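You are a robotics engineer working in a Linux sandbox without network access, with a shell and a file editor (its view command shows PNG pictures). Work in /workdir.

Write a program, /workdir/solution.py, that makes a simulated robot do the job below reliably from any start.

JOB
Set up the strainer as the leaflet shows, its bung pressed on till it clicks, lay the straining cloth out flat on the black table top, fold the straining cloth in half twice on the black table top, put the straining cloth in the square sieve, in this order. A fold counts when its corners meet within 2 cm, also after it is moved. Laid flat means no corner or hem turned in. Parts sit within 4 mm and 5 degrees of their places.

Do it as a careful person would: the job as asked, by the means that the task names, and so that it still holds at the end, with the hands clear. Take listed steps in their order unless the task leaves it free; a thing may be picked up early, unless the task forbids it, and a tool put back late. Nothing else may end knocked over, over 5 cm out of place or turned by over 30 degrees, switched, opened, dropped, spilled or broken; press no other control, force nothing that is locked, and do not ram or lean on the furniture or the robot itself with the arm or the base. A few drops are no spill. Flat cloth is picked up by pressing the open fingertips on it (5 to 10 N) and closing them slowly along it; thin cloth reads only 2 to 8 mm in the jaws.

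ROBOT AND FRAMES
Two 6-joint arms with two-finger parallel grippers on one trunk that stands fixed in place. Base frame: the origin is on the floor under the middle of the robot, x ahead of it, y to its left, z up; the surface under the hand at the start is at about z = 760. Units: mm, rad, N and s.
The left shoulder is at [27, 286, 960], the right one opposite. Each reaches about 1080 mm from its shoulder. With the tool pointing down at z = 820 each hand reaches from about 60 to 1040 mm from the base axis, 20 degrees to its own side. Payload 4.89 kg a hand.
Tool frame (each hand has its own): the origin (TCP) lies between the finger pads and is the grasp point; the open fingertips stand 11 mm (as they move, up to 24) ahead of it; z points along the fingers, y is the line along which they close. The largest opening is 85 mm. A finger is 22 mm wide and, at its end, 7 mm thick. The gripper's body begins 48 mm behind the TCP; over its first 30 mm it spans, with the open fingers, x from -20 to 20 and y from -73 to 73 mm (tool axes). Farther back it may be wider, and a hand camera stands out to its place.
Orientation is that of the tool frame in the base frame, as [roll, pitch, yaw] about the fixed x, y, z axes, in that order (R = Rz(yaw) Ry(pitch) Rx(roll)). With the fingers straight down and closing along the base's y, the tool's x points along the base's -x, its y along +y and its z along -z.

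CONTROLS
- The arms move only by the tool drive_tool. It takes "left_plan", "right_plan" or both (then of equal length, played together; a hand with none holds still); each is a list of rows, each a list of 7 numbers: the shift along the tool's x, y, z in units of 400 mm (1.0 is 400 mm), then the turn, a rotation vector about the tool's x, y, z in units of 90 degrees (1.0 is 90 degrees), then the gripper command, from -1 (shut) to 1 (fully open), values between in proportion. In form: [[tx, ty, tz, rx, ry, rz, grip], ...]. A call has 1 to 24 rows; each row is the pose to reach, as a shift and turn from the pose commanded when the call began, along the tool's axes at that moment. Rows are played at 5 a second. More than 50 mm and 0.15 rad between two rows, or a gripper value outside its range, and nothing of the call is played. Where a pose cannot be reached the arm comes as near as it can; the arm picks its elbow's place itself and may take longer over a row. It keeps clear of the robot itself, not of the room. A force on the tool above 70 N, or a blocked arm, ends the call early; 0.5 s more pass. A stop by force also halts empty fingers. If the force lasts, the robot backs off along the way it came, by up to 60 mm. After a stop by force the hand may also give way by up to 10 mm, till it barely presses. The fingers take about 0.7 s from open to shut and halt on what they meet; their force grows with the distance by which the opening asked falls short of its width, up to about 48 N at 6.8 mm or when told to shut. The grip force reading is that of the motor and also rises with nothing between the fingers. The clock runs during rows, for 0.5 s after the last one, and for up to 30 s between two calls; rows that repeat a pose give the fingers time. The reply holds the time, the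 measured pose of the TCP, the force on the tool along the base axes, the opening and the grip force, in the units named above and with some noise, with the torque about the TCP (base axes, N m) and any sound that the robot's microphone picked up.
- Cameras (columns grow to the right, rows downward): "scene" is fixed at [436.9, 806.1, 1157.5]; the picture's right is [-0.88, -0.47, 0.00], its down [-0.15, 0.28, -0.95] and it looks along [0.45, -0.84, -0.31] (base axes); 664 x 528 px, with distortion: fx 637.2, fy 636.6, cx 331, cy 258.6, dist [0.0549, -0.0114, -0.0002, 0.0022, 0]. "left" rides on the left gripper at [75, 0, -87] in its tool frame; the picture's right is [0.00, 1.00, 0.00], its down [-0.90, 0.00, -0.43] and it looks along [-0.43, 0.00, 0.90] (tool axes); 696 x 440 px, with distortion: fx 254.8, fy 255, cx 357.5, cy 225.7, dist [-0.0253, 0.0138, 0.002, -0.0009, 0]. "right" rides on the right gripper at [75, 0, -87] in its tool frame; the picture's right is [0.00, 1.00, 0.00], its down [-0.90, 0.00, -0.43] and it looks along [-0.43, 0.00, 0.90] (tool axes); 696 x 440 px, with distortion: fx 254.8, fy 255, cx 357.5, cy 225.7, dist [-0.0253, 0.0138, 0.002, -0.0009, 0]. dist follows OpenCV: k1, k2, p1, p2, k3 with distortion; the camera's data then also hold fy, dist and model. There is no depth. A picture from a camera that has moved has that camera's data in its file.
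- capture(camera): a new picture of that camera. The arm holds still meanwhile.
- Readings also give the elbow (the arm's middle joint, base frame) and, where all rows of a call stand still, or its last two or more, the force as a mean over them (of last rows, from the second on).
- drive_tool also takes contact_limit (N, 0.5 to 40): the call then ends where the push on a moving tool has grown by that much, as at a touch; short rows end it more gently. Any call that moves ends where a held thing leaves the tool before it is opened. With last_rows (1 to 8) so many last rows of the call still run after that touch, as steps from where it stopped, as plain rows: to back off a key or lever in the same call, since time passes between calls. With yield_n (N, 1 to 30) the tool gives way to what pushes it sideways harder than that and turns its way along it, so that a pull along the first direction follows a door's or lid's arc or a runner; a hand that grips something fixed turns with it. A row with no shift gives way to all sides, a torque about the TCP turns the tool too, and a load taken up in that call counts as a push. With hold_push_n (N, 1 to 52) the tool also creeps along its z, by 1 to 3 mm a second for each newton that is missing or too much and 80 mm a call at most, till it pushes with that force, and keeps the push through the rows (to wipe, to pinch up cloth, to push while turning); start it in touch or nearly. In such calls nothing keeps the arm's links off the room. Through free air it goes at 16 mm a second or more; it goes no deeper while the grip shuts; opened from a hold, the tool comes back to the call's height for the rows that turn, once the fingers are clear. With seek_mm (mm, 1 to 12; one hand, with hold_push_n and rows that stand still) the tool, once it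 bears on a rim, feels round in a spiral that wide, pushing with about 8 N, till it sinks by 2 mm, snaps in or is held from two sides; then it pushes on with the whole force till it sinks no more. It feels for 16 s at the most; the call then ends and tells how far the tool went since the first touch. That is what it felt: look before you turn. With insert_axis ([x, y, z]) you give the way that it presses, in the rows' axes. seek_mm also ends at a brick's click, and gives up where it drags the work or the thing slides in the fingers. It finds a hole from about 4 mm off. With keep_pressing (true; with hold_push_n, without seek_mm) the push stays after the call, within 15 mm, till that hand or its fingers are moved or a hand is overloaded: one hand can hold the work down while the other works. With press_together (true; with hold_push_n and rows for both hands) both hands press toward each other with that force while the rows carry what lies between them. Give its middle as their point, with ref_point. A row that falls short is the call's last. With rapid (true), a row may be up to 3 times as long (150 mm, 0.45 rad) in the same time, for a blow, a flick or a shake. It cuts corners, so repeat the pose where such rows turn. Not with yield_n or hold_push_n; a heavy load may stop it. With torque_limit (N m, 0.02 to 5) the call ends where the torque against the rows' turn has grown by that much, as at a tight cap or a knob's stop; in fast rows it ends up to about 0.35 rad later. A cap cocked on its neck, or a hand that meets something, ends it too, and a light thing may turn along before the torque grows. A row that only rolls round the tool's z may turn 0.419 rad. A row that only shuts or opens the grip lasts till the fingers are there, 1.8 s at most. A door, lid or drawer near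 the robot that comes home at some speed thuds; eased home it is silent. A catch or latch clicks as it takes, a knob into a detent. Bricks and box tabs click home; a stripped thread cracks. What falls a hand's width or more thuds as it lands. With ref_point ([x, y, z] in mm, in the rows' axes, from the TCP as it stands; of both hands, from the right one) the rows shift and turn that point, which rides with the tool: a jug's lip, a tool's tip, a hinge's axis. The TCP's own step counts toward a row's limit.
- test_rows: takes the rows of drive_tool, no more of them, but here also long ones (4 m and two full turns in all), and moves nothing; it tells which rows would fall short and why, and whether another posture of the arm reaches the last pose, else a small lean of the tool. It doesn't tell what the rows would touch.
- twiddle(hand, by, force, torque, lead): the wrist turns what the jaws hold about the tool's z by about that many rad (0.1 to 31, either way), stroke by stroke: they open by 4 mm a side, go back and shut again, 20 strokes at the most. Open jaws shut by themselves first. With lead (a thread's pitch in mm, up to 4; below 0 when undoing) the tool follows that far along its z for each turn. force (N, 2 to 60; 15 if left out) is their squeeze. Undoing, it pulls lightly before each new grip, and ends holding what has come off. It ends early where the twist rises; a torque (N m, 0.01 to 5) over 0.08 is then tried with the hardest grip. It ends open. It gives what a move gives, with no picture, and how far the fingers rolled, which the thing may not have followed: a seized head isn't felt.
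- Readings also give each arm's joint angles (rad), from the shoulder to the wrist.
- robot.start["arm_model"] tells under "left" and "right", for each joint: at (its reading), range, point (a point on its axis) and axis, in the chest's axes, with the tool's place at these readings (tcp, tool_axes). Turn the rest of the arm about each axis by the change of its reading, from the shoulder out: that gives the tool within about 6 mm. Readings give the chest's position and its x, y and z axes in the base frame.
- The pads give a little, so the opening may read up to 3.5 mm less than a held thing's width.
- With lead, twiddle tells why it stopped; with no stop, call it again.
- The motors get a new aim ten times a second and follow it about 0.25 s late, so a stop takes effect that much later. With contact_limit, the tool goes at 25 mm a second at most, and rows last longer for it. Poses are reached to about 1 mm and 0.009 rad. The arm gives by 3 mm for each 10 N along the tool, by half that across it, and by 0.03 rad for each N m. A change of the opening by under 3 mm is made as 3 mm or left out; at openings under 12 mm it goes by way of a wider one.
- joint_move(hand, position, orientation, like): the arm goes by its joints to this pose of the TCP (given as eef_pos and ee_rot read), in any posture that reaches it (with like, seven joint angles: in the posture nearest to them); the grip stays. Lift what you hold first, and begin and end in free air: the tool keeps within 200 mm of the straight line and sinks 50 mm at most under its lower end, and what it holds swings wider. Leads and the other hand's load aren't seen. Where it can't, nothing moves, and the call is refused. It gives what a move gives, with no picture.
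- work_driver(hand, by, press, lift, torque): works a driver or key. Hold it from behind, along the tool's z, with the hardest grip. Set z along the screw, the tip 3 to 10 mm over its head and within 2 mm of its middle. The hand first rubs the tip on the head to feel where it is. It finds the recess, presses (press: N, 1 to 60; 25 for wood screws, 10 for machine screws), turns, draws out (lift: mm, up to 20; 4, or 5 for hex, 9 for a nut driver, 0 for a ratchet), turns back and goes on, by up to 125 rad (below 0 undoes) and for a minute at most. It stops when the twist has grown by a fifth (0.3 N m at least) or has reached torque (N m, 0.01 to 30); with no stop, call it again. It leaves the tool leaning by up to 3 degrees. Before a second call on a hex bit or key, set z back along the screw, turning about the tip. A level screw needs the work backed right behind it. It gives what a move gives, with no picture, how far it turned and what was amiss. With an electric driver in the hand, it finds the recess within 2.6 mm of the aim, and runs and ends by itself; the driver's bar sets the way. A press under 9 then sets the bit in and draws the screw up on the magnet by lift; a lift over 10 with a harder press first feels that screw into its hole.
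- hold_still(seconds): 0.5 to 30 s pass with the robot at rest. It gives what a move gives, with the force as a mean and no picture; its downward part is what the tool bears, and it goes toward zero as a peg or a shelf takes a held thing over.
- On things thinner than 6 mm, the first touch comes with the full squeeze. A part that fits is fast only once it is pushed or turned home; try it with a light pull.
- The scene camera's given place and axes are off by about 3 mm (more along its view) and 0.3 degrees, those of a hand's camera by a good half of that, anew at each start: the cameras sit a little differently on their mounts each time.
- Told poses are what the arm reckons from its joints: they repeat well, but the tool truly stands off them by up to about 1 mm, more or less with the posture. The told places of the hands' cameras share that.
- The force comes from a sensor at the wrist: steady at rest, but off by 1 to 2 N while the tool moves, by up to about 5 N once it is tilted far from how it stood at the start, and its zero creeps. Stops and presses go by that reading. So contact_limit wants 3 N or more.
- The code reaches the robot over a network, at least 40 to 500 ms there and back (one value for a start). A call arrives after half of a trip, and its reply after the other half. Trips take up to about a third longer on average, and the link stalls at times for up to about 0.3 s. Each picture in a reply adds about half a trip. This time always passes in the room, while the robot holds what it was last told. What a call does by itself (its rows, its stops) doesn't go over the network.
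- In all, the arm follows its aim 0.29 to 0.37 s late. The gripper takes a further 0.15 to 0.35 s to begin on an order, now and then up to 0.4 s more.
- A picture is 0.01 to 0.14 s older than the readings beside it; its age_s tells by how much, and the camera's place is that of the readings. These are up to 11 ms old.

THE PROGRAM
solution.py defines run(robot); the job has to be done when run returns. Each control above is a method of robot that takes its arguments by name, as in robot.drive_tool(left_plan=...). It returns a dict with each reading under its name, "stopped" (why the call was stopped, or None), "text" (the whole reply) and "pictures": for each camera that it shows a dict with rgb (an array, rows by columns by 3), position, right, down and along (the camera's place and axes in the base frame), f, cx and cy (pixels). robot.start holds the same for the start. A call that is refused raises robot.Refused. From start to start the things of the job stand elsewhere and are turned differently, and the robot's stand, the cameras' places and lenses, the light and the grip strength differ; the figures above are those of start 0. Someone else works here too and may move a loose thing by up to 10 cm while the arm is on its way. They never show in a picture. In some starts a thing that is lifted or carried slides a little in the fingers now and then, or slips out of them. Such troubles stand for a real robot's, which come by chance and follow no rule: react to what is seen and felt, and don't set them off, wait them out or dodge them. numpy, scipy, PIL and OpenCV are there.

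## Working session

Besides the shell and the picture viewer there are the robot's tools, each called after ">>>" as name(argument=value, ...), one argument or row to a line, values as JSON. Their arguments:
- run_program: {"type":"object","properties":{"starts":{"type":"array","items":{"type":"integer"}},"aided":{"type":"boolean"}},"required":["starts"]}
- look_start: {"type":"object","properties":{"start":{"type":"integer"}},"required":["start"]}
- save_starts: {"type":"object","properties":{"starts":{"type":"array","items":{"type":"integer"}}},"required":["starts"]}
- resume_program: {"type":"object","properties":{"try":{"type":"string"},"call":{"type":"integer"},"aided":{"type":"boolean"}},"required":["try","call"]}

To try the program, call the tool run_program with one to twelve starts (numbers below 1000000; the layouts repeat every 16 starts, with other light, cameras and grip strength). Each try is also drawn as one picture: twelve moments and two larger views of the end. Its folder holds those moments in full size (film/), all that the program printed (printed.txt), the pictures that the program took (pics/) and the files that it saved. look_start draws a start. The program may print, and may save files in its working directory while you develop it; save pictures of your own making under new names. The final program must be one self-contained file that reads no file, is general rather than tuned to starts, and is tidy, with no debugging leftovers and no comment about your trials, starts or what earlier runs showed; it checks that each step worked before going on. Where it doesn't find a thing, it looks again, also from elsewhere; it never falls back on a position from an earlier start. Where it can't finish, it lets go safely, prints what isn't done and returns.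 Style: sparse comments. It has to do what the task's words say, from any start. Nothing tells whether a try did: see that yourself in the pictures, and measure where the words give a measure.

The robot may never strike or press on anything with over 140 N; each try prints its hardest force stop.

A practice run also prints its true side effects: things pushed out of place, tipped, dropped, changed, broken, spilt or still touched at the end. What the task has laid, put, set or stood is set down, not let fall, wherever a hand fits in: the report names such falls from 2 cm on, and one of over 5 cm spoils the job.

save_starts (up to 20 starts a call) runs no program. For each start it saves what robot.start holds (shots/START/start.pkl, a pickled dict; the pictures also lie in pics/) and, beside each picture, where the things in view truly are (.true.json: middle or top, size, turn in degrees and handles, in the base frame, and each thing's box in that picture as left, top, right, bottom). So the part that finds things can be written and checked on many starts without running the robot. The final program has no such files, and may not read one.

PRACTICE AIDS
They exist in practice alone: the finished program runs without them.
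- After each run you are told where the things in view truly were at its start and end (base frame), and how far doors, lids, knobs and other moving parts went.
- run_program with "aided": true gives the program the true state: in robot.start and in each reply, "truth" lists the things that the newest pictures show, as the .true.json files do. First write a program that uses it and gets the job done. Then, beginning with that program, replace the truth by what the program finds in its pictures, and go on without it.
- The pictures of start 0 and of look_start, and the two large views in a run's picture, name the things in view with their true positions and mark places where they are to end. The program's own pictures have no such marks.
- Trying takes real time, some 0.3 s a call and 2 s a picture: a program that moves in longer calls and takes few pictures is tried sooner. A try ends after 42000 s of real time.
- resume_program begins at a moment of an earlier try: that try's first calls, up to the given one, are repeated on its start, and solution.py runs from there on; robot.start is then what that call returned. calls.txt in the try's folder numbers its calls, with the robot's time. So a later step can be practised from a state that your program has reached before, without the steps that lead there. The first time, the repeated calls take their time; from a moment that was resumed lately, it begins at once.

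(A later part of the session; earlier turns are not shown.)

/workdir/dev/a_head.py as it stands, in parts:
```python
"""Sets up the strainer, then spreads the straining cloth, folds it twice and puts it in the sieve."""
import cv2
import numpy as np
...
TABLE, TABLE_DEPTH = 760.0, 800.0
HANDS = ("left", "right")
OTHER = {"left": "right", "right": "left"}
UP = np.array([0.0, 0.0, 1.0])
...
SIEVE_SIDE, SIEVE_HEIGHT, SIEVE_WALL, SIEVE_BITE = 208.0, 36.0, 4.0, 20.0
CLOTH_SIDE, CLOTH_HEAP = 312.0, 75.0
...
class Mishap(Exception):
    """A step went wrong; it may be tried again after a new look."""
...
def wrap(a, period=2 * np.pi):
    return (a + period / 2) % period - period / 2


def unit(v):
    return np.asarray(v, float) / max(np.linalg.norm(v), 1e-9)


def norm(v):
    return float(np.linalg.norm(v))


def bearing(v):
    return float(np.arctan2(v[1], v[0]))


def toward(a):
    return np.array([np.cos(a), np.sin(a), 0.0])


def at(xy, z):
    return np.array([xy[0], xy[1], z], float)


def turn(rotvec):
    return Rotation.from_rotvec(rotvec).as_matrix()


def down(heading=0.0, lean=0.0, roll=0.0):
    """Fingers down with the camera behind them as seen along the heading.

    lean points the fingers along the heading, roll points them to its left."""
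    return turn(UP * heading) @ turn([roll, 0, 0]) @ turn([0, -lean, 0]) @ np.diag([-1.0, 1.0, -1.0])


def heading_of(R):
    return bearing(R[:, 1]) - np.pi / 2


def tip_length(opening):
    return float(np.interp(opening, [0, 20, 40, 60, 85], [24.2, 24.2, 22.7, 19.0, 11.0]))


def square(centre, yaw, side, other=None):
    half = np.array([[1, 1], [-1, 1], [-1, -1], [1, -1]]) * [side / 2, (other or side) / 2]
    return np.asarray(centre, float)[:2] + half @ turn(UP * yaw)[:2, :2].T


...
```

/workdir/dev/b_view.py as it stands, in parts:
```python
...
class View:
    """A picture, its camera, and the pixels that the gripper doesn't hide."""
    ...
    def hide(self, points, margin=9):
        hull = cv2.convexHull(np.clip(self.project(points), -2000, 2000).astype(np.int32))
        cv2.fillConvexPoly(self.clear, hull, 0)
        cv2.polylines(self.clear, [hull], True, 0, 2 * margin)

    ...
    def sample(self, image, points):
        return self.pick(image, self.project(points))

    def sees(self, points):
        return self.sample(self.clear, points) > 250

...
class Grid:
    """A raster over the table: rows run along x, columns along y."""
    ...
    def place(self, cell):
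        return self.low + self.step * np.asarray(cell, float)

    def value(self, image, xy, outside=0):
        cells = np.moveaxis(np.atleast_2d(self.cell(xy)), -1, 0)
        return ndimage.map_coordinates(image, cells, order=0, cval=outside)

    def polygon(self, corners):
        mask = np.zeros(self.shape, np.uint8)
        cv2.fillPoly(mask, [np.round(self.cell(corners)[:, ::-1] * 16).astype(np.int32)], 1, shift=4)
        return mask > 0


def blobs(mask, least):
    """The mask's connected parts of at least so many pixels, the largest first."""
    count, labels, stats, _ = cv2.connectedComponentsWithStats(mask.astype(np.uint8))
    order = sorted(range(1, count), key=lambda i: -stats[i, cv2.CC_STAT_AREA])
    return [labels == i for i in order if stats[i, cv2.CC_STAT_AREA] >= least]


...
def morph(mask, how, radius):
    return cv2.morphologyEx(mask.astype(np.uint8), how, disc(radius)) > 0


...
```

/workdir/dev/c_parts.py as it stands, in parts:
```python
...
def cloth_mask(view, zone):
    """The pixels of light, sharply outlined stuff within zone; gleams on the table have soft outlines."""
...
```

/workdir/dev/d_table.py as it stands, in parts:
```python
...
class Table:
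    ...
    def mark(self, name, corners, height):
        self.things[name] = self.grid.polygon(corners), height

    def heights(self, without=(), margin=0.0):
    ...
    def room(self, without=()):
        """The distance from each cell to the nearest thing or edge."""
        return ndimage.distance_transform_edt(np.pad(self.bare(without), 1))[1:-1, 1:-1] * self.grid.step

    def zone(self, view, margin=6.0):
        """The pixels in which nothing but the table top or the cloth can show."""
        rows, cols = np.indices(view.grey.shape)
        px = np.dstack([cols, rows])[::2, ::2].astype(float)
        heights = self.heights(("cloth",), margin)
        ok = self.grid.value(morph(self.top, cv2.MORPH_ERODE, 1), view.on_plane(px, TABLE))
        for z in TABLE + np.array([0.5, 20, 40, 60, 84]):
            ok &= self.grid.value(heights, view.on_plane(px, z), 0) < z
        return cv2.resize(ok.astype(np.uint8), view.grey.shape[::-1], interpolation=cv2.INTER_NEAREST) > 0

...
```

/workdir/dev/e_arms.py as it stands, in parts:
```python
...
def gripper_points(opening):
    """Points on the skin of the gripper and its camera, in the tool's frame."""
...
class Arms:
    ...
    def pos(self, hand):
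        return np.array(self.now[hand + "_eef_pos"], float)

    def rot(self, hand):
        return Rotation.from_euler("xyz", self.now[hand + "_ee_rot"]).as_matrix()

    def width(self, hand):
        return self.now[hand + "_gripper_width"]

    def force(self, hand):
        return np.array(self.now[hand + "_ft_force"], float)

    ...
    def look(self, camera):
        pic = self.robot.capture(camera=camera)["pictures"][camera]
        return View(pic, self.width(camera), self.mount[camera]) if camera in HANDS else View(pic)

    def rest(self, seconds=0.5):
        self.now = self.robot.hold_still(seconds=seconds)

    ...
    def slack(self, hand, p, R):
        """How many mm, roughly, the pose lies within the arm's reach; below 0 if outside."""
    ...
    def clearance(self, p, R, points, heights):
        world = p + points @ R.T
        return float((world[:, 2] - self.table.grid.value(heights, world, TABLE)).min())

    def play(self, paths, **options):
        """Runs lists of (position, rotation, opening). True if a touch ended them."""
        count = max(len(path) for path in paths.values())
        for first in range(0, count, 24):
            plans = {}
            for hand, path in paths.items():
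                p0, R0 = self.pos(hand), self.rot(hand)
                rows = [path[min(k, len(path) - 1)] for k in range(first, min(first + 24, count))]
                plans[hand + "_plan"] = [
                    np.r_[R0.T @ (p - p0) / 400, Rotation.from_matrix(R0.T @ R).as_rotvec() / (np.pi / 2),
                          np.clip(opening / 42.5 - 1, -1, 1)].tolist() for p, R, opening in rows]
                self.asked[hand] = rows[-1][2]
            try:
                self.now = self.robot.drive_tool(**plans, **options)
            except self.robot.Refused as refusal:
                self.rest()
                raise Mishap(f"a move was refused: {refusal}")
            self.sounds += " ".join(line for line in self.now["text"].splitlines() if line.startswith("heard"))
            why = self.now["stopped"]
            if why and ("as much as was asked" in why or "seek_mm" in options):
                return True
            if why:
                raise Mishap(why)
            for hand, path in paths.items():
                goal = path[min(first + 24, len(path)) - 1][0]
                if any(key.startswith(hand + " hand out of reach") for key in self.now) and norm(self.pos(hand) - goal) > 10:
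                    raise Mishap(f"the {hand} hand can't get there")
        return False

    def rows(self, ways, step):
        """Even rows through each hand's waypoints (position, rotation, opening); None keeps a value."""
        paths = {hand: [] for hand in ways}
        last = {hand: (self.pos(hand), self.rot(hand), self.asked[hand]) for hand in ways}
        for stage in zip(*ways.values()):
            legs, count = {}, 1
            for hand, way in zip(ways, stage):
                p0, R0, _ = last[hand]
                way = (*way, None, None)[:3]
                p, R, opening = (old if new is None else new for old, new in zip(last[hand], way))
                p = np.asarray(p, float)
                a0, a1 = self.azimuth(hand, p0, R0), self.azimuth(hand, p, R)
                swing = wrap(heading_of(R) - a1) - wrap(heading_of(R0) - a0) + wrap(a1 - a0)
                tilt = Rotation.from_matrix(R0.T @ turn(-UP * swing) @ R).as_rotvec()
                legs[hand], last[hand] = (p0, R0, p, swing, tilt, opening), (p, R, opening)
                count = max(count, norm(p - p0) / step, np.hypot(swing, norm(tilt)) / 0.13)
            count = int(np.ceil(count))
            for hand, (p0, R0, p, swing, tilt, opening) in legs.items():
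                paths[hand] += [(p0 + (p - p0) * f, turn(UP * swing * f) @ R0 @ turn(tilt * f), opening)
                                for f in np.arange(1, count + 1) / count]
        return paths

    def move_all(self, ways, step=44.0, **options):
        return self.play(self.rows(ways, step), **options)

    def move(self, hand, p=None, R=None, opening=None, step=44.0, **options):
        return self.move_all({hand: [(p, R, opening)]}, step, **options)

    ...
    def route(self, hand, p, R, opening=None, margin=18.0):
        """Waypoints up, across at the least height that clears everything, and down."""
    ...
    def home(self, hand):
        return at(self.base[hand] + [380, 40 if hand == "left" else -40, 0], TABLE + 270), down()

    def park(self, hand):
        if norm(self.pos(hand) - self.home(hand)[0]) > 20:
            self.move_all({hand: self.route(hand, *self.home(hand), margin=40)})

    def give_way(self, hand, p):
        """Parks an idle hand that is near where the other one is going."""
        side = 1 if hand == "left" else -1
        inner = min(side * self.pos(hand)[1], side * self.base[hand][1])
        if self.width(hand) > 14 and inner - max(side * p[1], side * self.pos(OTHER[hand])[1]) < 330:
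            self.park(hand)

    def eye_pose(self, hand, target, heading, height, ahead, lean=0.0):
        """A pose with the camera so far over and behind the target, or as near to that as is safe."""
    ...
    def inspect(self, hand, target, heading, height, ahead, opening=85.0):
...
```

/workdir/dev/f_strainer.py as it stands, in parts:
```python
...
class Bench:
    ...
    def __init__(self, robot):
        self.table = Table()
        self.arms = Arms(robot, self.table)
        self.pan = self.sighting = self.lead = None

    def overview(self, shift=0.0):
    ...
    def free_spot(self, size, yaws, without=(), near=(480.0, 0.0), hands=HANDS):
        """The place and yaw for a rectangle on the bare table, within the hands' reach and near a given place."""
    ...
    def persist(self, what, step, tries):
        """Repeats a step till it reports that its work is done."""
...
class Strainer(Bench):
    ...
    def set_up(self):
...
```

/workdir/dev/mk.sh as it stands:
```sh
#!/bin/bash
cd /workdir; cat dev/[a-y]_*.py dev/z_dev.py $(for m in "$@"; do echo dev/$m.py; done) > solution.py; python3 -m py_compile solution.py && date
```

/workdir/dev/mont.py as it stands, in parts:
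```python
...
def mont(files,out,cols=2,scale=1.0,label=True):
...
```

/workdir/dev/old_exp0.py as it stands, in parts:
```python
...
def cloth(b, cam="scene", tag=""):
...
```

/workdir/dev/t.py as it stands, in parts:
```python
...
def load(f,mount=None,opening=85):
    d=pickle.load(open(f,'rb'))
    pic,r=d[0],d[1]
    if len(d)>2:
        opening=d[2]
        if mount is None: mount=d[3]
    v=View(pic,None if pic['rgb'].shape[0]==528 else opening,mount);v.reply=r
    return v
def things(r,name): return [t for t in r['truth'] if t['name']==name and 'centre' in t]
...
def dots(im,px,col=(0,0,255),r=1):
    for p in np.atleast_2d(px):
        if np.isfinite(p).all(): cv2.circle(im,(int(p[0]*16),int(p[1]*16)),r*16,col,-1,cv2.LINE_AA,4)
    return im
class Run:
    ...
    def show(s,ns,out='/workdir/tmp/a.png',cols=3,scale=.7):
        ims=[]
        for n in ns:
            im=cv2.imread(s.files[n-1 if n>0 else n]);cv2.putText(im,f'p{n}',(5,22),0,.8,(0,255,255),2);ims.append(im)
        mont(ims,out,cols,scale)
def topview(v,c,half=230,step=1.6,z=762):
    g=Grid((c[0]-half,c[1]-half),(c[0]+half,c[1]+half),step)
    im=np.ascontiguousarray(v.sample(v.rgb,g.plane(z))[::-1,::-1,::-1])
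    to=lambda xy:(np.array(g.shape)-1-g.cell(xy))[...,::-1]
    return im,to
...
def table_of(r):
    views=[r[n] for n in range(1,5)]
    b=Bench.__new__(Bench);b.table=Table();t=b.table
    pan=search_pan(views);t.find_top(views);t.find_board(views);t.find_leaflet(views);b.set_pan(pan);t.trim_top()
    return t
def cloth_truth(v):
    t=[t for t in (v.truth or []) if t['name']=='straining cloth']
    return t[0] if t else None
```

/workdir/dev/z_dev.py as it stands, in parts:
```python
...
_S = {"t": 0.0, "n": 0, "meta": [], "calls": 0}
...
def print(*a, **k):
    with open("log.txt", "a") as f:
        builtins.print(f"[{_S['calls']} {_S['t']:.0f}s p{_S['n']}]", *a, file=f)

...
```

View /workdir/tmp/a.png

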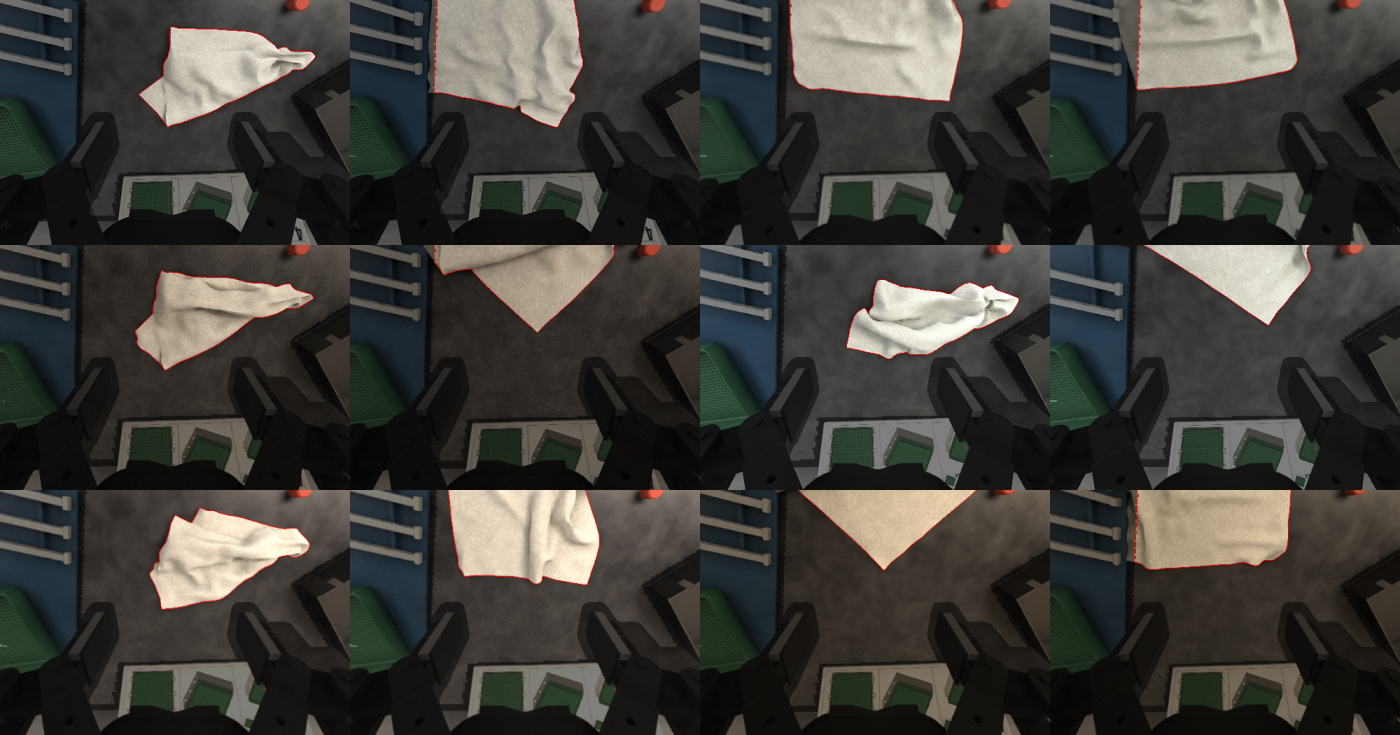

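```bash
cd /workdir && python3 - <<'E'
import re
p='/workdir/dev/e_arms.py';s=open(p).read()
s=s.replace('''    def force(self, hand):''','''    def holds(self, hand):
        return self.width(hand) > self.asked[hand] + 0.4 and self.now[hand + "_grasp_force"] > 8

    def tip(self, hand):
        return self.pos(hand) + self.rot(hand)[:, 2] * tip_length(self.width(hand))

    def force(self, hand):''')
s=s.replace('if self.width(hand) > 14 and inner','if not self.holds(hand) and inner')
old=s[s.index('            plans = {}\n'):s.index('            try:\n                self.now = self.robot.drive_tool')]
s=s.replace(old,'''            part = {hand: [path[min(k, len(path) - 1)] for k in range(first, min(first + 24, count))]
                    for hand, path in paths.items()}
            plans = self.plans(part)
            self.asked.update({hand: rows[-1][2] for hand, rows in part.items()})
''')
s=s.replace('''    def play(self, paths, **options):''','''    def plans(self, paths):
        return {hand + "_plan": [np.r_[self.rot(hand).T @ (p - self.pos(hand)) / 400,
                                       Rotation.from_matrix(self.rot(hand).T @ R).as_rotvec() / (np.pi / 2),
                                       np.clip(opening / 42.5 - 1, -1, 1)].tolist() for p, R, opening in path]
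                for hand, path in paths.items()}

    def reaches(self, ways):
        """Whether the hands can go through these waypoints together."""
        paths = self.rows(ways, 250.0, 0.9)
        count = max(len(path) for path in paths.values())
        picks = np.unique(np.linspace(0, count - 1, 24).round().astype(int))
        try:
            reply = self.robot.test_rows(**self.plans({h: [path[k] for k in picks] for h, path in paths.items()}))
        except self.robot.Refused:
            return False
        return "fall short" not in reply["text"]

    def play(self, paths, **options):''')
s=s.replace('def rows(self, ways, step):','def rows(self, ways, step, angle=0.13):').replace('np.hypot(swing, norm(tilt)) / 0.13)','np.hypot(swing, norm(tilt)) / angle)')
s=s.replace('''        pic = self.robot.capture(camera=camera)["pictures"][camera]
        return View(pic, self.width(camera), self.mount[camera]) if camera in HANDS else View(pic)
''','''        view = View(self.robot.capture(camera=camera)["pictures"][camera], self.width(camera), self.mount[camera]) if camera in HANDS else View(self.robot.capture(camera=camera)["pictures"][camera])
        return view

    def hide_hand(self, view, hand):
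        p, R = self.pos(hand), self.rot(hand)
        points = gripper_points(self.width(hand))
        wrist = np.array([toward(a) for a in np.arange(12) * np.pi / 6]) * 70 - UP * 290
        for part in (points[points[:, 2] > -45], np.vstack([points[points[:, 2] < -30], wrist])):
            view.hide(p + part @ R.T, 3)
''')
open(p,'w').write(s)
p='/workdir/dev/d_table.py';s=open(p).read()
s=s.replace('''    def zone(self, view, margin=6.0):
        """The pixels in which nothing but the table top or the cloth can show."""''','''    def zone(self, view, without=()):
        """The pixels in which only the table top, the cloth or the things named can show."""''')
s=s.replace('heights = self.heights(("cloth",), margin)','heights = self.heights(("cloth", *without), 6.0)')
open(p,'w').write(s)
E
cat > dev/g_outline.py <<'E'


# ---------------------------------------------------------------- the cloth in pictures

def fit_line(points):
    """A point on the line through points, and its direction from the first to the last."""
    middle = points.mean(0)
    d = np.linalg.svd(points - middle, full_matrices=False)[2][0]
    return middle, d * np.sign(d @ (points[-1] - points[0]))


def cross(a, b):
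    return a[..., 0] * b[..., 1] - a[..., 1] * b[..., 0]


def crossing(a, b):
    return a[0] + a[1] * cross(b[0] - a[0], b[1]) / (cross(a[1], b[1]) or 1e-9)


class Corner:
    """A point of the outline where it turns sharply, and how much it looks like one of the cloth's own corners."""

    def __init__(self, outline, index):
        self.index = index
        runs = [outline.stretch(index, index + s * 160) for s in (1, -1)]
        lines = [fit_line(run[3:20]) for run in runs]
        self.tip, self.blunt = outline.points[index], norm(crossing(*lines) - outline.points[index])
        if self.blunt < 12:
            self.tip = (self.tip + crossing(*lines)) / 2
        self.angle = np.degrees(np.arccos(np.clip(lines[0][1] @ lines[1][1], -1, 1)))
        self.inward = at(unit(lines[0][1] + lines[1][1]), 0)
        self.straight = []
        for run, (middle, d) in zip(runs, lines):
            off = np.abs(cross(run - middle, d)) - 0.08 * np.linalg.norm(run - self.tip, axis=1)
            self.straight.append(outline.SPACING * (3 + np.argmax(np.r_[off[3:] > 1.5, True])))
        inside = self.tip + np.array([a * lines[0][1] + b * lines[1][1]
                                      for a in range(6, 50, 3) for b in range(6, 56 - a, 3)])
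        inside = np.c_[inside, np.full(len(inside), TABLE + 2)]
        levels = [np.log(v.sample(v.grey, inside) + 10) for v in outline.views if v.sees(inside).all()]
        self.rough = np.mean([level.std() for level in levels]) if levels else 0.1
        self.quality = np.exp(-0.5 * ((self.angle - 90) / 16) ** 2 - max(self.blunt - 3, 0) / 8 - self.rough / 0.15)
        self.quality *= np.clip(min(self.straight) / 70, 0.4, 1)


class Outline:
    """The cloth's outline on a level, as evenly spaced points, anticlockwise."""

    SPACING = 2.0

    def __init__(self, views, grid, blob, unknown):
        self.views = views
        contour = max(cv2.findContours(blob.astype(np.uint8), cv2.RETR_EXTERNAL, cv2.CHAIN_APPROX_NONE)[0], key=len)
        points = ndimage.gaussian_filter1d(grid.place(contour[:, 0, ::-1]), 1.0, axis=0, mode="wrap")
        self.area = cross(points, np.roll(points, -1, 0)).sum() / 2
        points, self.area = points[::int(np.sign(self.area))], abs(self.area)
        way = np.r_[0, np.cumsum(np.linalg.norm(np.diff(points, axis=0), axis=1))]
        self.points = np.stack([np.interp(np.arange(0, way[-1], self.SPACING), way, c) for c in points.T], 1)
        self.cut = grid.value(morph(unknown, cv2.MORPH_DILATE, 3), self.points, True)
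        self.middle = (self.points.min(0) + self.points.max(0)) / 2

    @classmethod
    def find(cls, views, zones, masks, near, z=TABLE + 2):
        grid = Grid(near[:2] - 450, near[:2] + 450, 1.25)
        plane = grid.plane(z)
        seen = np.array([v.sample((zone & (v.clear > 0)).astype(np.uint8) * 255, plane) > 250 for v, zone in zip(views, zones)])
        hit = np.array([v.sample(mask.astype(np.uint8) * 255, plane) > 127 for v, mask in zip(views, masks)])
        found = blobs(morph((hit | ~seen).all(0) & seen.any(0), cv2.MORPH_OPEN, 1), 4000 / grid.step ** 2)
        return cls(views, grid, found[0], ~seen.any(0)) if found else None

    def stretch(self, first, last):
        return self.points[np.arange(first, last, 1 if last > first else -1) % len(self.points)]

    def corners(self):
        ahead, behind = (np.roll(self.points, s * 12, 0) - self.points for s in (-1, 1))
        inner = np.arctan2(cross(ahead, behind), (ahead * behind).sum(1)) % (2 * np.pi)
        sharpest = (inner == ndimage.minimum_filter1d(inner, 21, mode="wrap")) & (inner < np.radians(145))
        return [Corner(self, i) for i in np.flatnonzero(sharpest & ~ndimage.maximum_filter1d(self.cut, 15, mode="wrap"))]

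    def sag(self, a, b):
        """How far the outline strays from the straight line between two corners, the shorter way round."""
        count = len(self.points)
        run = self.stretch(a.index, a.index + int(wrap(b.index - a.index, count)))
        return np.abs(cross(run - a.tip, unit(b.tip - a.tip))).max()

    def quad(self):
        """The four corners of the best quadrilateral, how far the outline misses each, and its worst stray."""
        box = cv2.boxPoints(cv2.minAreaRect(self.points.astype(np.float32)))
        box = box[np.argsort([bearing(c - box.mean(0)) for c in box])]
        ends = [int(np.argmax(self.points @ (unit(c - box[k - 1]) + unit(c - box[(k + 1) % 4])))) for k, c in enumerate(box)]
        sides = [self.stretch(a, a + max((b - a) % len(self.points), 12)) for a, b in zip(ends, np.roll(ends, -1))]
        lines = [[fit_line(part) for part in (side[4:][:len(side) // 3 + 2], side[:-4][-len(side) // 3 - 2:])] for side in sides]
        corners = np.array([crossing(lines[k - 1][1], lines[k][0]) for k in range(4)])
        blunt = np.array([np.linalg.norm(self.points - c, axis=1).min() for c in corners])
        stray = max(np.abs(cross(side - corners[k], unit(corners[(k + 1) % 4] - corners[k]))).max() for k, side in enumerate(sides))
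        return corners, blunt, stray


def side_lengths(corners):
    return np.linalg.norm(np.roll(corners, -1, 0) - corners, axis=1)
E
dev/py <<'E'
ims=[]
for s in (1,17,33,49,65,81):
    r=Run(f'011_start{s}');t=table_of(r)
    for n in (2,7,9,12):
        vs=[r[n]] if n>2 else [r[1],r[2]]
        tr=cloth_truth(vs[0]);zs=[t.zone(v) for v in vs];ms=[cloth_mask(v,z) for v,z in zip(vs,zs)]
        t0=time.time();o=Outline.find(vs,zs,ms,np.array(tr['centre']));cs=o.corners();dt=time.time()-t0
        im,to=topview(vs[0],tr['centre'],230,2.0)
        dots(im,to(o.points[::3]),(255,128,0),0)
        for k in tr['own_corners']: dots(im,to(np.array(k[:2])),(0,0,255),2)
        for c in cs:
            p=to(c.tip);cv2.circle(im,(int(p[0]),int(p[1])),5,(0,255,0),1);cv2.putText(im,f'{c.quality:.2f}'[1:],(int(p[0])+4,int(p[1])-4),0,.45,(0,255,255),1)
        ims.append(im)
print(dt)
mont([ims[i*4+j] for j in range(4) for i in range(6)],'/workdir/tmp/a.png',6,1)
E
```

```text
0.06549072265625
```

View /workdir/tmp/a.png

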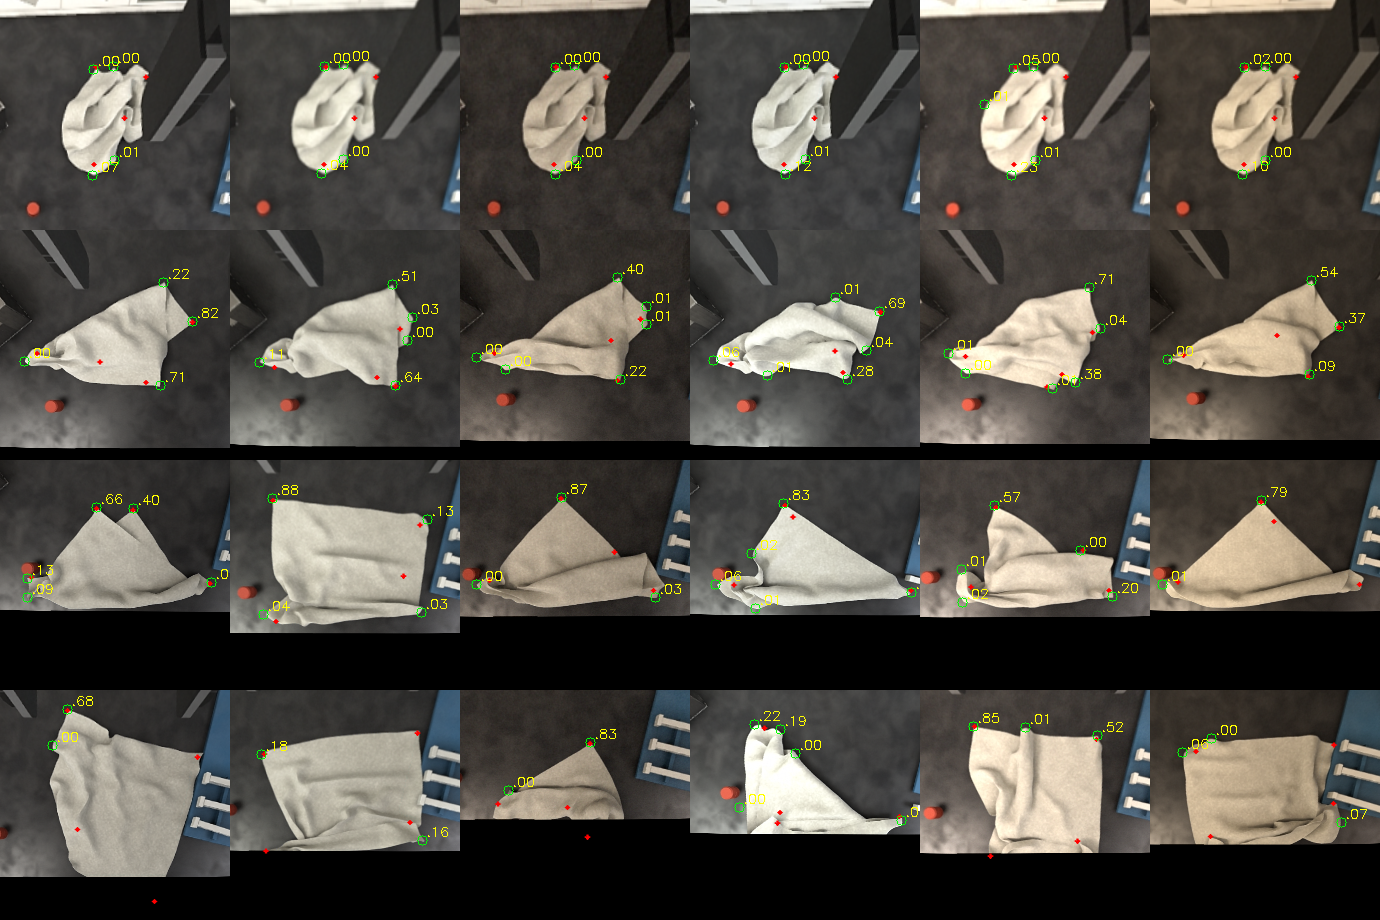

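```bash
cd /workdir && cat > dev/h_cloth.py <<'E'


# ---------------------------------------------------------------- the cloth

def on_tips(tip, R, opening=0.0):
    """The tool's position with the lowest edge of its fingertips at the height of tip, about that point."""
    return tip - R[:, 2] * tip_length(opening) + UP * (11 * abs(R[2, 0]) + 8 * abs(R[2, 1]))


class Job(Strainer):
    """Spreads the cloth, folds it twice and lays it in the sieve."""

    def __init__(self, robot):
        super().__init__(robot)
        self.folds = self.smoothed = 0
        self.rng = np.random.default_rng(0)
        self.cloth = np.array([600.0, 50.0, TABLE])

    # ------------------------------------------------------------ looking

    def outline_in(self, views):
        zones = [self.table.zone(v, ("board",)) for v in views]
        outline = Outline.find(views, zones, [cloth_mask(v, zone) for v, zone in zip(views, zones)], self.cloth)
        if outline is not None:
            self.cloth = at(outline.middle, TABLE)
            self.table.mark("cloth", outline.points, CLOTH_HEAP)
        return outline

    def see_cloth(self):
        """The cloth's outline from above, through both hands' cameras."""
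        arms = self.arms
        for attempt in range(4):
            aim = self.cloth
            poses = {h: arms.eye_pose(h, aim + [0, s * 115, 0], 0.0, 440, 95) for h, s in zip(HANDS, (1, -1))}
            poses = {h: pose or arms.home(h) for h, pose in poses.items()}
            arms.move_all({h: arms.route(h, *pose, 85.0) for h, pose in poses.items()})
            _S["tag"] = "see"
            outline = self.outline_in([arms.look(h) for h in HANDS])
            if outline is None:
                self.cloth = np.array([600.0, 50.0, TABLE])
                self.outline_in(self.overview(self.rng.uniform(-40, 40)))
            elif not outline.cut.any() or norm(self.cloth - aim) < 30 or attempt == 3:
                return outline
        raise Mishap("the cloth can't be seen on the table")

    # ------------------------------------------------------------ moves

    def ground(self, q):
        return float(self.table.grid.value(self.table.heights(("cloth",), 30), q, TABLE)[0])

    def reach_for(self, spots, opening, hands=None):
        """Brings the hands over one or two spots (place, direction across which the fingers close)."""
        arms, points = self.arms, gripper_points(opening)
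        heights = self.table.heights(("cloth", "board"), 8)
        orders = hands or (HANDS, HANDS[::-1])
        options = []
        for order in orders:
            choices = []
            for hand, (tip, inward) in zip(order, spots):
                poses = [(down(bearing(inward) + flip, lean), flip + 3 * abs(lean))
                         for flip in (0, np.pi) for lean in (0, 0.15, 0.3, -0.15, -0.3)]
                poses = [(on_tips(tip, R, opening), R, cost) for R, cost in poses]
                choices.append([(hand, p, R, cost + norm((p - arms.base[hand])[:2]) / 50) for p, R, cost in poses
                                if arms.slack(hand, p, R) > 0 and arms.clearance(p, R, points, heights) > -1])
            options += itertools.product(*choices)
        for option in sorted(options, key=lambda option: sum(cost for *_, cost in option))[:40]:
            ways = {hand: arms.route(hand, p + UP * 60, R, opening) + [(p + UP * 14,)] for hand, p, R, _ in option}
            if len(ways) == 1:
                arms.give_way(OTHER[option[0][0]], option[0][1])
            if arms.reaches(ways):
                arms.move_all({hand: way[:-1] for hand, way in ways.items()})
                return {hand: (p, R) for hand, p, R, _ in option}
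        raise Mishap("no way to reach the cloth")

    def touch(self, poses):
        self.arms.move_all({h: [(p + UP * 14, R)] for h, (p, R) in poses.items()}, 25.0)
        self.arms.move_all({h: [(p - UP * 8, R)] for h, (p, R) in poses.items()}, 4.0, contact_limit=4)

    def press(self, hands, openings, force):
        """Runs the fingers through some openings while their tips bear on the cloth."""
        arms = self.arms
        # Rows that don't move would each wait for the fingers.
        sway = 0.3 * (np.arange(len(openings)) % 2) * (np.arange(len(openings)) < len(openings) - 2)
        arms.play({h: [(arms.pos(h) + arms.rot(h)[:, 0] * s, arms.rot(h), opening) for s, opening in zip(sway, openings)]
                   for h in hands}, hold_push_n=force)

    def pinch(self, poses):
        arms = self.arms
        opening = arms.asked[next(iter(poses))]
        self.touch(poses)
        self.press(poses, [opening] * 4 + list(np.arange(opening - 4, 12.5, -4)) + [0.0] * 5, 7)
        arms.move_all({h: [(arms.pos(h) + UP * 10,)] for h in poses})
        print("pinched", [(h, arms.width(h)) for h in poses])
        self.check_hold(poses)

    def check_hold(self, hands):
        if not all(self.arms.holds(h) for h in hands):
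            raise Mishap("the cloth isn't in the fingers")

    def smooth_out(self, hands, opening, force=4):
        """Sets a pinch down and opens it along the table, which takes its pleat out."""
        arms = self.arms
        arms.move_all({h: [(arms.pos(h) - UP * 25,)] for h in hands}, 4.0, contact_limit=4)
        self.press(hands, [0.0] * 3 + list(np.arange(13, opening, 4.0)) + [opening] * 3, force)
        arms.move_all({h: [(arms.pos(h) + UP * 70,)] for h in hands}, 15.0)

    def runway(self, size, lead_in, yaws, near=(520.0, 30.0)):
        """The middle of the best place for laying down a rectangle, and the direction in which to draw it there."""
        table, grid = self.table, self.table.grid
        free = table.room(("cloth",)).astype(np.float32)
        unsafe = (~table.top | (table.heights(("cloth", "board"), 10) > TABLE)).astype(np.float32)
        cost = 0.05 * np.linalg.norm(grid.xy - near, axis=2)
        half = norm(size) / 2 + lead_in + grid.step
        window = Grid((-half, -half), (half, half), grid.step)
        best = None
        for k, yaw in enumerate(yaws):
            body = window.polygon(square((0, 0), yaw, *size)).astype(np.uint8)
            lead = window.polygon(square(-toward(yaw) * (size[0] + lead_in) / 2, yaw, lead_in, size[1]))
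            taken = cv2.filter2D((free == 0).astype(np.float32), -1, body / body.sum())
            score = np.minimum(cv2.erode(free, body), 40) - 600 * taken - cost - 2 * k
            score -= 60 * cv2.filter2D(unsafe, -1, lead / lead.sum())
            cell = np.unravel_index(np.argmax(score), grid.shape)
            if best is None or score[cell] > best[0]:
                best = score[cell], at(grid.place(cell), TABLE), toward(yaw)
        return best[1:]

    def lay_ways(self, grips, end, way, hang, drag, lean=0.0, low=6.0):
        """Waypoints that draw the hanging cloth down along the table. grips: each hand's offset and rotation."""
        stages = [(hang + drag, hang + 15, 0.0), (hang + drag - 25, hang - 5, 0.1), (drag * 0.6, low + 24, 1.0), (0, low, 1.0)]
        ways = {hand: [] for hand in grips}
        for hand, (offset, R) in grips.items():
            for back, height, share in stages:
                tilted = turn(np.cross(UP, way) * lean * share) @ R
                ways[hand].append((on_tips(end + offset - way * back + UP * height, tilted), tilted))
        return ways

    def lay(self, ways):
        self.arms.move_all({hand: way[:1] for hand, way in ways.items()}, 20.0)
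        self.check_hold(ways)
        self.arms.move_all({hand: way[1:] for hand, way in ways.items()}, 14.0)
        self.check_hold(ways)

    def hang_pair(self, start, way, hang, headings, most):
        """Lifts the cloth to hang from both hands, taut and across the way. Returns their grips."""
        arms = self.arms
        span = norm(arms.tip("left") - arms.tip("right")) - 8
        middle = (arms.tip("left") + arms.tip("right")) / 2
        line = unit(at(arms.tip("left") - arms.tip("right"), 0))
        across = np.cross(UP, way) * np.sign(np.cross(UP, way)[1])
        swing = wrap(bearing(across) - bearing(line))
        rots = {h: turn(UP * swing) @ arms.rot(h) for h in HANDS}
        if headings:
            rots = {h: turn(UP * wrap(headings[h] - heading_of(R), np.pi)) @ R for h, R in rots.items()}

        def stage(centre, height, d, span, rots):
            return {h: (on_tips(at(centre, TABLE + height) + s * d * span / 2, rots[h]), rots[h]) for h, s in zip(HANDS, (1, -1))}

        stages = [stage(middle, hang * 0.6, line, span, {h: arms.rot(h) for h in HANDS})]
        for f in (0.25, 0.5, 0.75, 1.0):
            between = {h: turn(UP * (f - 1) * (swing + wrap(heading_of(R) - heading_of(arms.rot(h)) - swing))) @ R for h, R in rots.items()}
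            stages.append(stage(middle + (start - middle) * f, (hang + 15) * min(0.6 + 0.8 * f, 1), turn(UP * swing * f) @ line, span, between))
        arms.move_all({h: [s[h] for s in stages] for h in HANDS}, 20.0)
        self.check_hold(HANDS)
        taut = stage(start, hang + 15, across, max(most, span + 20), rots)
        arms.move_all({h: [taut[h]] for h in HANDS}, 3.0, contact_limit=3.5)
        span = norm(arms.tip("left") - arms.tip("right")) - 5
        print("span", span)
        return {h: (s * across * span / 2, rots[h]) for h, s in zip(HANDS, (1, -1))}

    def put_cloth_down(self):
        arms = self.arms
        hands = [h for h in HANDS if arms.holds(h)]
        if hands:
            middle = np.mean([arms.tip(h) for h in hands], axis=0)
            offsets = {h: at(arms.tip(h) - middle, 0) * 0.9 for h in hands}
            size = 2 * np.abs(list(offsets.values())).max(0)[:2] + 160
            self.cloth = at(self.free_spot(size, [0.0], ("cloth",), middle, hands)[0], TABLE)
            self.table.things.pop("cloth", None)
            for hand in set(HANDS) - set(hands):
                arms.move(hand, at(arms.pos(hand), max(arms.pos(hand)[2], TABLE + 150)))
                arms.give_way(hand, self.cloth)
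            arms.move_all({h: arms.route(h, on_tips(self.cloth + offsets[h] + UP * 20, arms.rot(h)), arms.rot(h))
                           for h in hands}, 20.0)
            self.smooth_out(hands, 40)

    def recover(self):
        if not any(len(load) for load in self.arms.load.values()) and self.sieve is not None:
            try:
                self.arms.rest()
                self.put_cloth_down()
            except Mishap as mishap:
                print("while setting the cloth down:", mishap)
        super().recover()

    # ------------------------------------------------------------ spreading

    def corner_spot(self, corner):
        q = at(corner.tip, 0) + corner.inward * (self.rng.uniform(26, 30) + 0.2 * max(90 - corner.angle, 0))
        return at(q, self.ground(q)), corner.inward

    def lay_sheet(self, outward):
        """Lays out what hangs from both hands, drawing it toward or away from the robot."""
        forward = 0.0 if outward[0] > 0 else np.pi
        centre, way = self.runway((CLOTH_SIDE, CLOTH_SIDE), 70, forward + np.radians([0, 8, -8, 16, -16, 25, -25]))
        end, hang, drag = centre + way * (CLOTH_SIDE / 2 - 20), CLOTH_SIDE - 15, 70
        across = np.cross(UP, way) * np.sign(np.cross(UP, way)[1])
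        headings = {h: bearing(-s * across - way) for h, s in zip(HANDS, (1, -1))}
        grips = self.hang_pair(end - way * (hang + drag), way, hang, headings, 420)
        self.lay(self.lay_ways(grips, end, way, hang, drag))
        self.cloth = centre
        self.smooth_out(HANDS, 50)

    def draw_out(self, corner):
        """Hangs the cloth from one corner and draws it out long; then the other hand takes a corner at its far end."""
        arms = self.arms
        poses = self.reach_for([self.corner_spot(corner)], 50, (("left",), ("right",)))
        (hand,) = poses
        side = 1 if hand == "left" else -1
        arms.park(OTHER[hand])
        self.pinch(poses)
        centre, way = self.runway((420, 200), 130, side * np.radians([110, 90, 130, 70, 150, 50]))
        end, hang = centre + way * 135, 415
        R = turn(UP * wrap(bearing(-way) - heading_of(arms.rot(hand)), np.pi)) @ down(heading_of(arms.rot(hand)))
        R = down(bearing(-way))
        ways = self.lay_ways({hand: (0, R)}, end, way, hang, 60, low=12.0)
        arms.move(hand, at((2 * arms.pos(hand) + ways[hand][0][0]) / 3, TABLE + 280), step=25.0)
        self.lay(ways)
        self.cloth = end - way * 240
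        self.table.mark("cloth", square(centre, bearing(way), 420, 200), CLOTH_HEAP)
        _S["tag"] = "cone"
        view = arms.inspect(OTHER[hand], end - way * 280, 0.0, 330, 60)
        arms.hide_hand(view, hand)
        outline = self.outline_in([view])
        corners = [] if outline is None else [c for c in outline.corners() if norm(c.tip - end[:2]) > 180]
        if not corners:
            raise Mishap("no second corner shows")

        def merit(c):
            return (c.quality + 0.15) * np.interp(norm(c.tip - end[:2]), [180, 255, 295, 340], [0.2, 1, 1, 0.3])

        second = max(corners, key=merit)
        print("second", [(c.tip.astype(int), int(norm(c.tip - end[:2])), round(c.quality, 2)) for c in corners], second.tip)
        self.pinch(self.reach_for([self.corner_spot(second)], 50, ((OTHER[hand],),)))
        self.lay_sheet(-toward(0))

    def smooth(self, corners):
        """Strokes opposite corners apart with the fingertips."""
        arms = self.arms
        for a, b in ((corners[0], corners[2]), (corners[1], corners[3])):
            d = at(unit(b - a), 0)
            pull = np.clip((CLOTH_SIDE * np.sqrt(2) - norm(b - a)) / 2 + 6, 8, 30)
            spots = [at(a, 0) + d * 38, at(b, 0) - d * 38]
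            poses = self.reach_for([(at(q, self.ground(q)), s * d) for q, s in zip(spots, (1, -1))], 0.0)
            self.touch(poses)
            outward = {h: unit(at(arms.pos(h) - arms.pos(OTHER[h]), 0)) for h in HANDS}
            arms.play({h: [(arms.pos(h) + outward[h] * x, arms.rot(h), 0.0) for x in np.r_[0, 0, np.arange(0, pull + 1, 3)]]
                       for h in HANDS}, hold_push_n=4)
            arms.move_all({h: [(arms.pos(h) + UP * 50,)] for h in HANDS}, 15.0)

    def spread(self, outline):
        """One round of work on a cloth that isn't flat yet."""
        self.table.mark("cloth", outline.points, CLOTH_HEAP)
        corners, blunt, stray = outline.quad()
        if side_lengths(corners).min() > 255 and outline.area > 0.8 * CLOTH_SIDE ** 2 and blunt.max() < 12 and self.smoothed < 3:
            self.smoothed += 1
            print("ACT smooth")
            return self.smooth(corners)
        self.smoothed = 0
        found = outline.corners()
        if not found:
            raise Mishap("no corner of the cloth shows")

        def merit(pair):
            a, b = pair
            apart = np.interp(norm(a.tip - b.tip), [170, 265, 322, 350], [0, 1, 1, 0])
            return (a.quality + 0.06) * (b.quality + 0.06) * apart * np.interp(outline.sag(a, b), [12, 60], [1, 0.3])

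        pair = max(itertools.combinations(found, 2), key=merit, default=None)
        print("corners", [(c.tip.astype(int).tolist(), round(c.quality, 2)) for c in found], pair and merit(pair))
        if pair is None or merit(pair) < 0.03 or outline.area < 0.4 * CLOTH_SIDE ** 2:
            print("ACT cone")
            return self.draw_out(max(found, key=lambda c: (c.quality + 0.02) * norm(c.tip - outline.middle)))
        print("ACT pair", pair[0].tip, pair[1].tip)
        self.pinch(self.reach_for([self.corner_spot(c) for c in pair], 50))
        # Drawn along its held hem's outward normal, the cloth keeps the same face up.
        self.lay_sheet(np.cross(UP, self.hem()) * np.sign(np.cross(UP, self.hem())[:2] @ (pair[0].tip - outline.middle))
                       @ turn(UP * wrap(bearing(self.hem()) - np.pi / 2)))

    def hem(self):
        return unit(at(self.arms.tip("left") - self.arms.tip("right"), 0))

    # ------------------------------------------------------------ folding

    def fold(self, corners, k, opening):
        """Pinches the middles of sides k and k + 2, lifts the cloth so that it hangs doubled, and lays it down."""
        arms = self.arms
        a, b = ((corners[i] + corners[(i + 1) % 4]) / 2 for i in (k, k + 2))
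        d = at(unit(b - a), 0)
        self.pinch(self.reach_for([(at(a, TABLE) + d * 22, d), (at(b, TABLE) - d * 22, -d)], opening))
        hang, drag = CLOTH_SIDE / 2 - opening / 2, 55
        centre, way = self.runway((CLOTH_SIDE / 2 + 60, norm(b - a)), drag, np.pi + np.radians([0, 10, -10, 20, -20]), (500.0, 60.0))
        end = centre + way * (CLOTH_SIDE / 4 - 30)
        grips = self.hang_pair(end - way * (hang + drag), way, hang, None, norm(b - a) - 20)
        self.lay(self.lay_ways(grips, end, way, hang, drag, 0.7, 4.0))
        arms.play({h: [(arms.pos(h), arms.rot(h), x) for x in (14, 26, 26)] for h in HANDS})
        arms.move_all({h: [(arms.pos(h) + way * 30 + UP * 10,), (arms.pos(h) + way * 40 + UP * 80,)] for h in HANDS}, 12.0)
        self.cloth = end - way * CLOTH_SIDE / 4

    def cloth_step(self):
        outline = self.see_cloth()
        corners, blunt, stray = outline.quad()
        sides = side_lengths(corners)
        print("quad", corners.round().tolist(), sides.round(), blunt.round(), round(stray, 1), round(outline.area / CLOTH_SIDE ** 2, 3), outline.cut.mean())
        neat = blunt.max() < 7 and stray < 11 and not outline.cut.any()
        long = int(sides[1] + sides[3] > sides[0] + sides[2])
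        if neat and sides.min() > CLOTH_SIDE - 13 and outline.area > 0.94 * CLOTH_SIDE ** 2:
            print("ACT fold 1")
            along = np.abs(np.diff(corners, axis=0)[:2, 0])
            self.fold(corners, int(along[1] > along[0]), 38)
            self.folds = 1
        elif neat and self.folds == 1 and np.abs(np.roll(sides, long) / CLOTH_SIDE - [1, 0.5, 1, 0.5]).max() < 0.045:
            print("ACT fold 2")
            self.fold(corners, long, 50)
            self.folds = 2
        elif self.folds == 2:
            return True
        else:
            self.folds = 0
            self.spread(outline)
        return False

    def do_cloth(self):
        self.table.mark("sieve", square(self.sieve, self.sieve[3], SIEVE_SIDE), self.sieve[2] - TABLE + 2)
        if "cloth" in self.table.things:
            self.cloth = at(self.table.grid.xy[self.table.things["cloth"][0]].mean(0), TABLE)
        self.persist("the cloth", self.cloth_step, _S.get("rounds", 30))
E
sed -i 's/^import cv2$/import itertools\n\nimport cv2/' dev/a_head.py
sed -i 's/self.pan = self.sighting = self.lead = None/self.pan = self.sieve = self.sighting = self.lead = None/' dev/f_strainer.py
cat > dev/m8.py <<'E'

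def main(robot):
    job = Job(robot)
    job.set_up()
    _S["cloth"] = True; _S["rounds"] = 8; _S["mishaps"] = 0
    pickle.dump(dict(table=job.table.__dict__ | {"grid": None}, pan=job.pan, sieve=job.sieve, mount=job.arms.mount), open("state.pkl", "wb"))
    job.do_cloth()
E
dev/mk.sh m8; python3 -c "import pyflakes" 2>&1 | head -1; sed -n 1,5p runs/033_start9/calls.txt; ls runs/033_start9
```

```text
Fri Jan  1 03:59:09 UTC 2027
Traceback (most recent call last):
1 2.2 s drive_tool
2 2.3 s capture
3 2.5 s capture
4 5.0 s drive_tool
5 5.1 s capture
calls.txt
film
film.png
log.txt
meta.pkl
pics
printed.txt
solution.py
```

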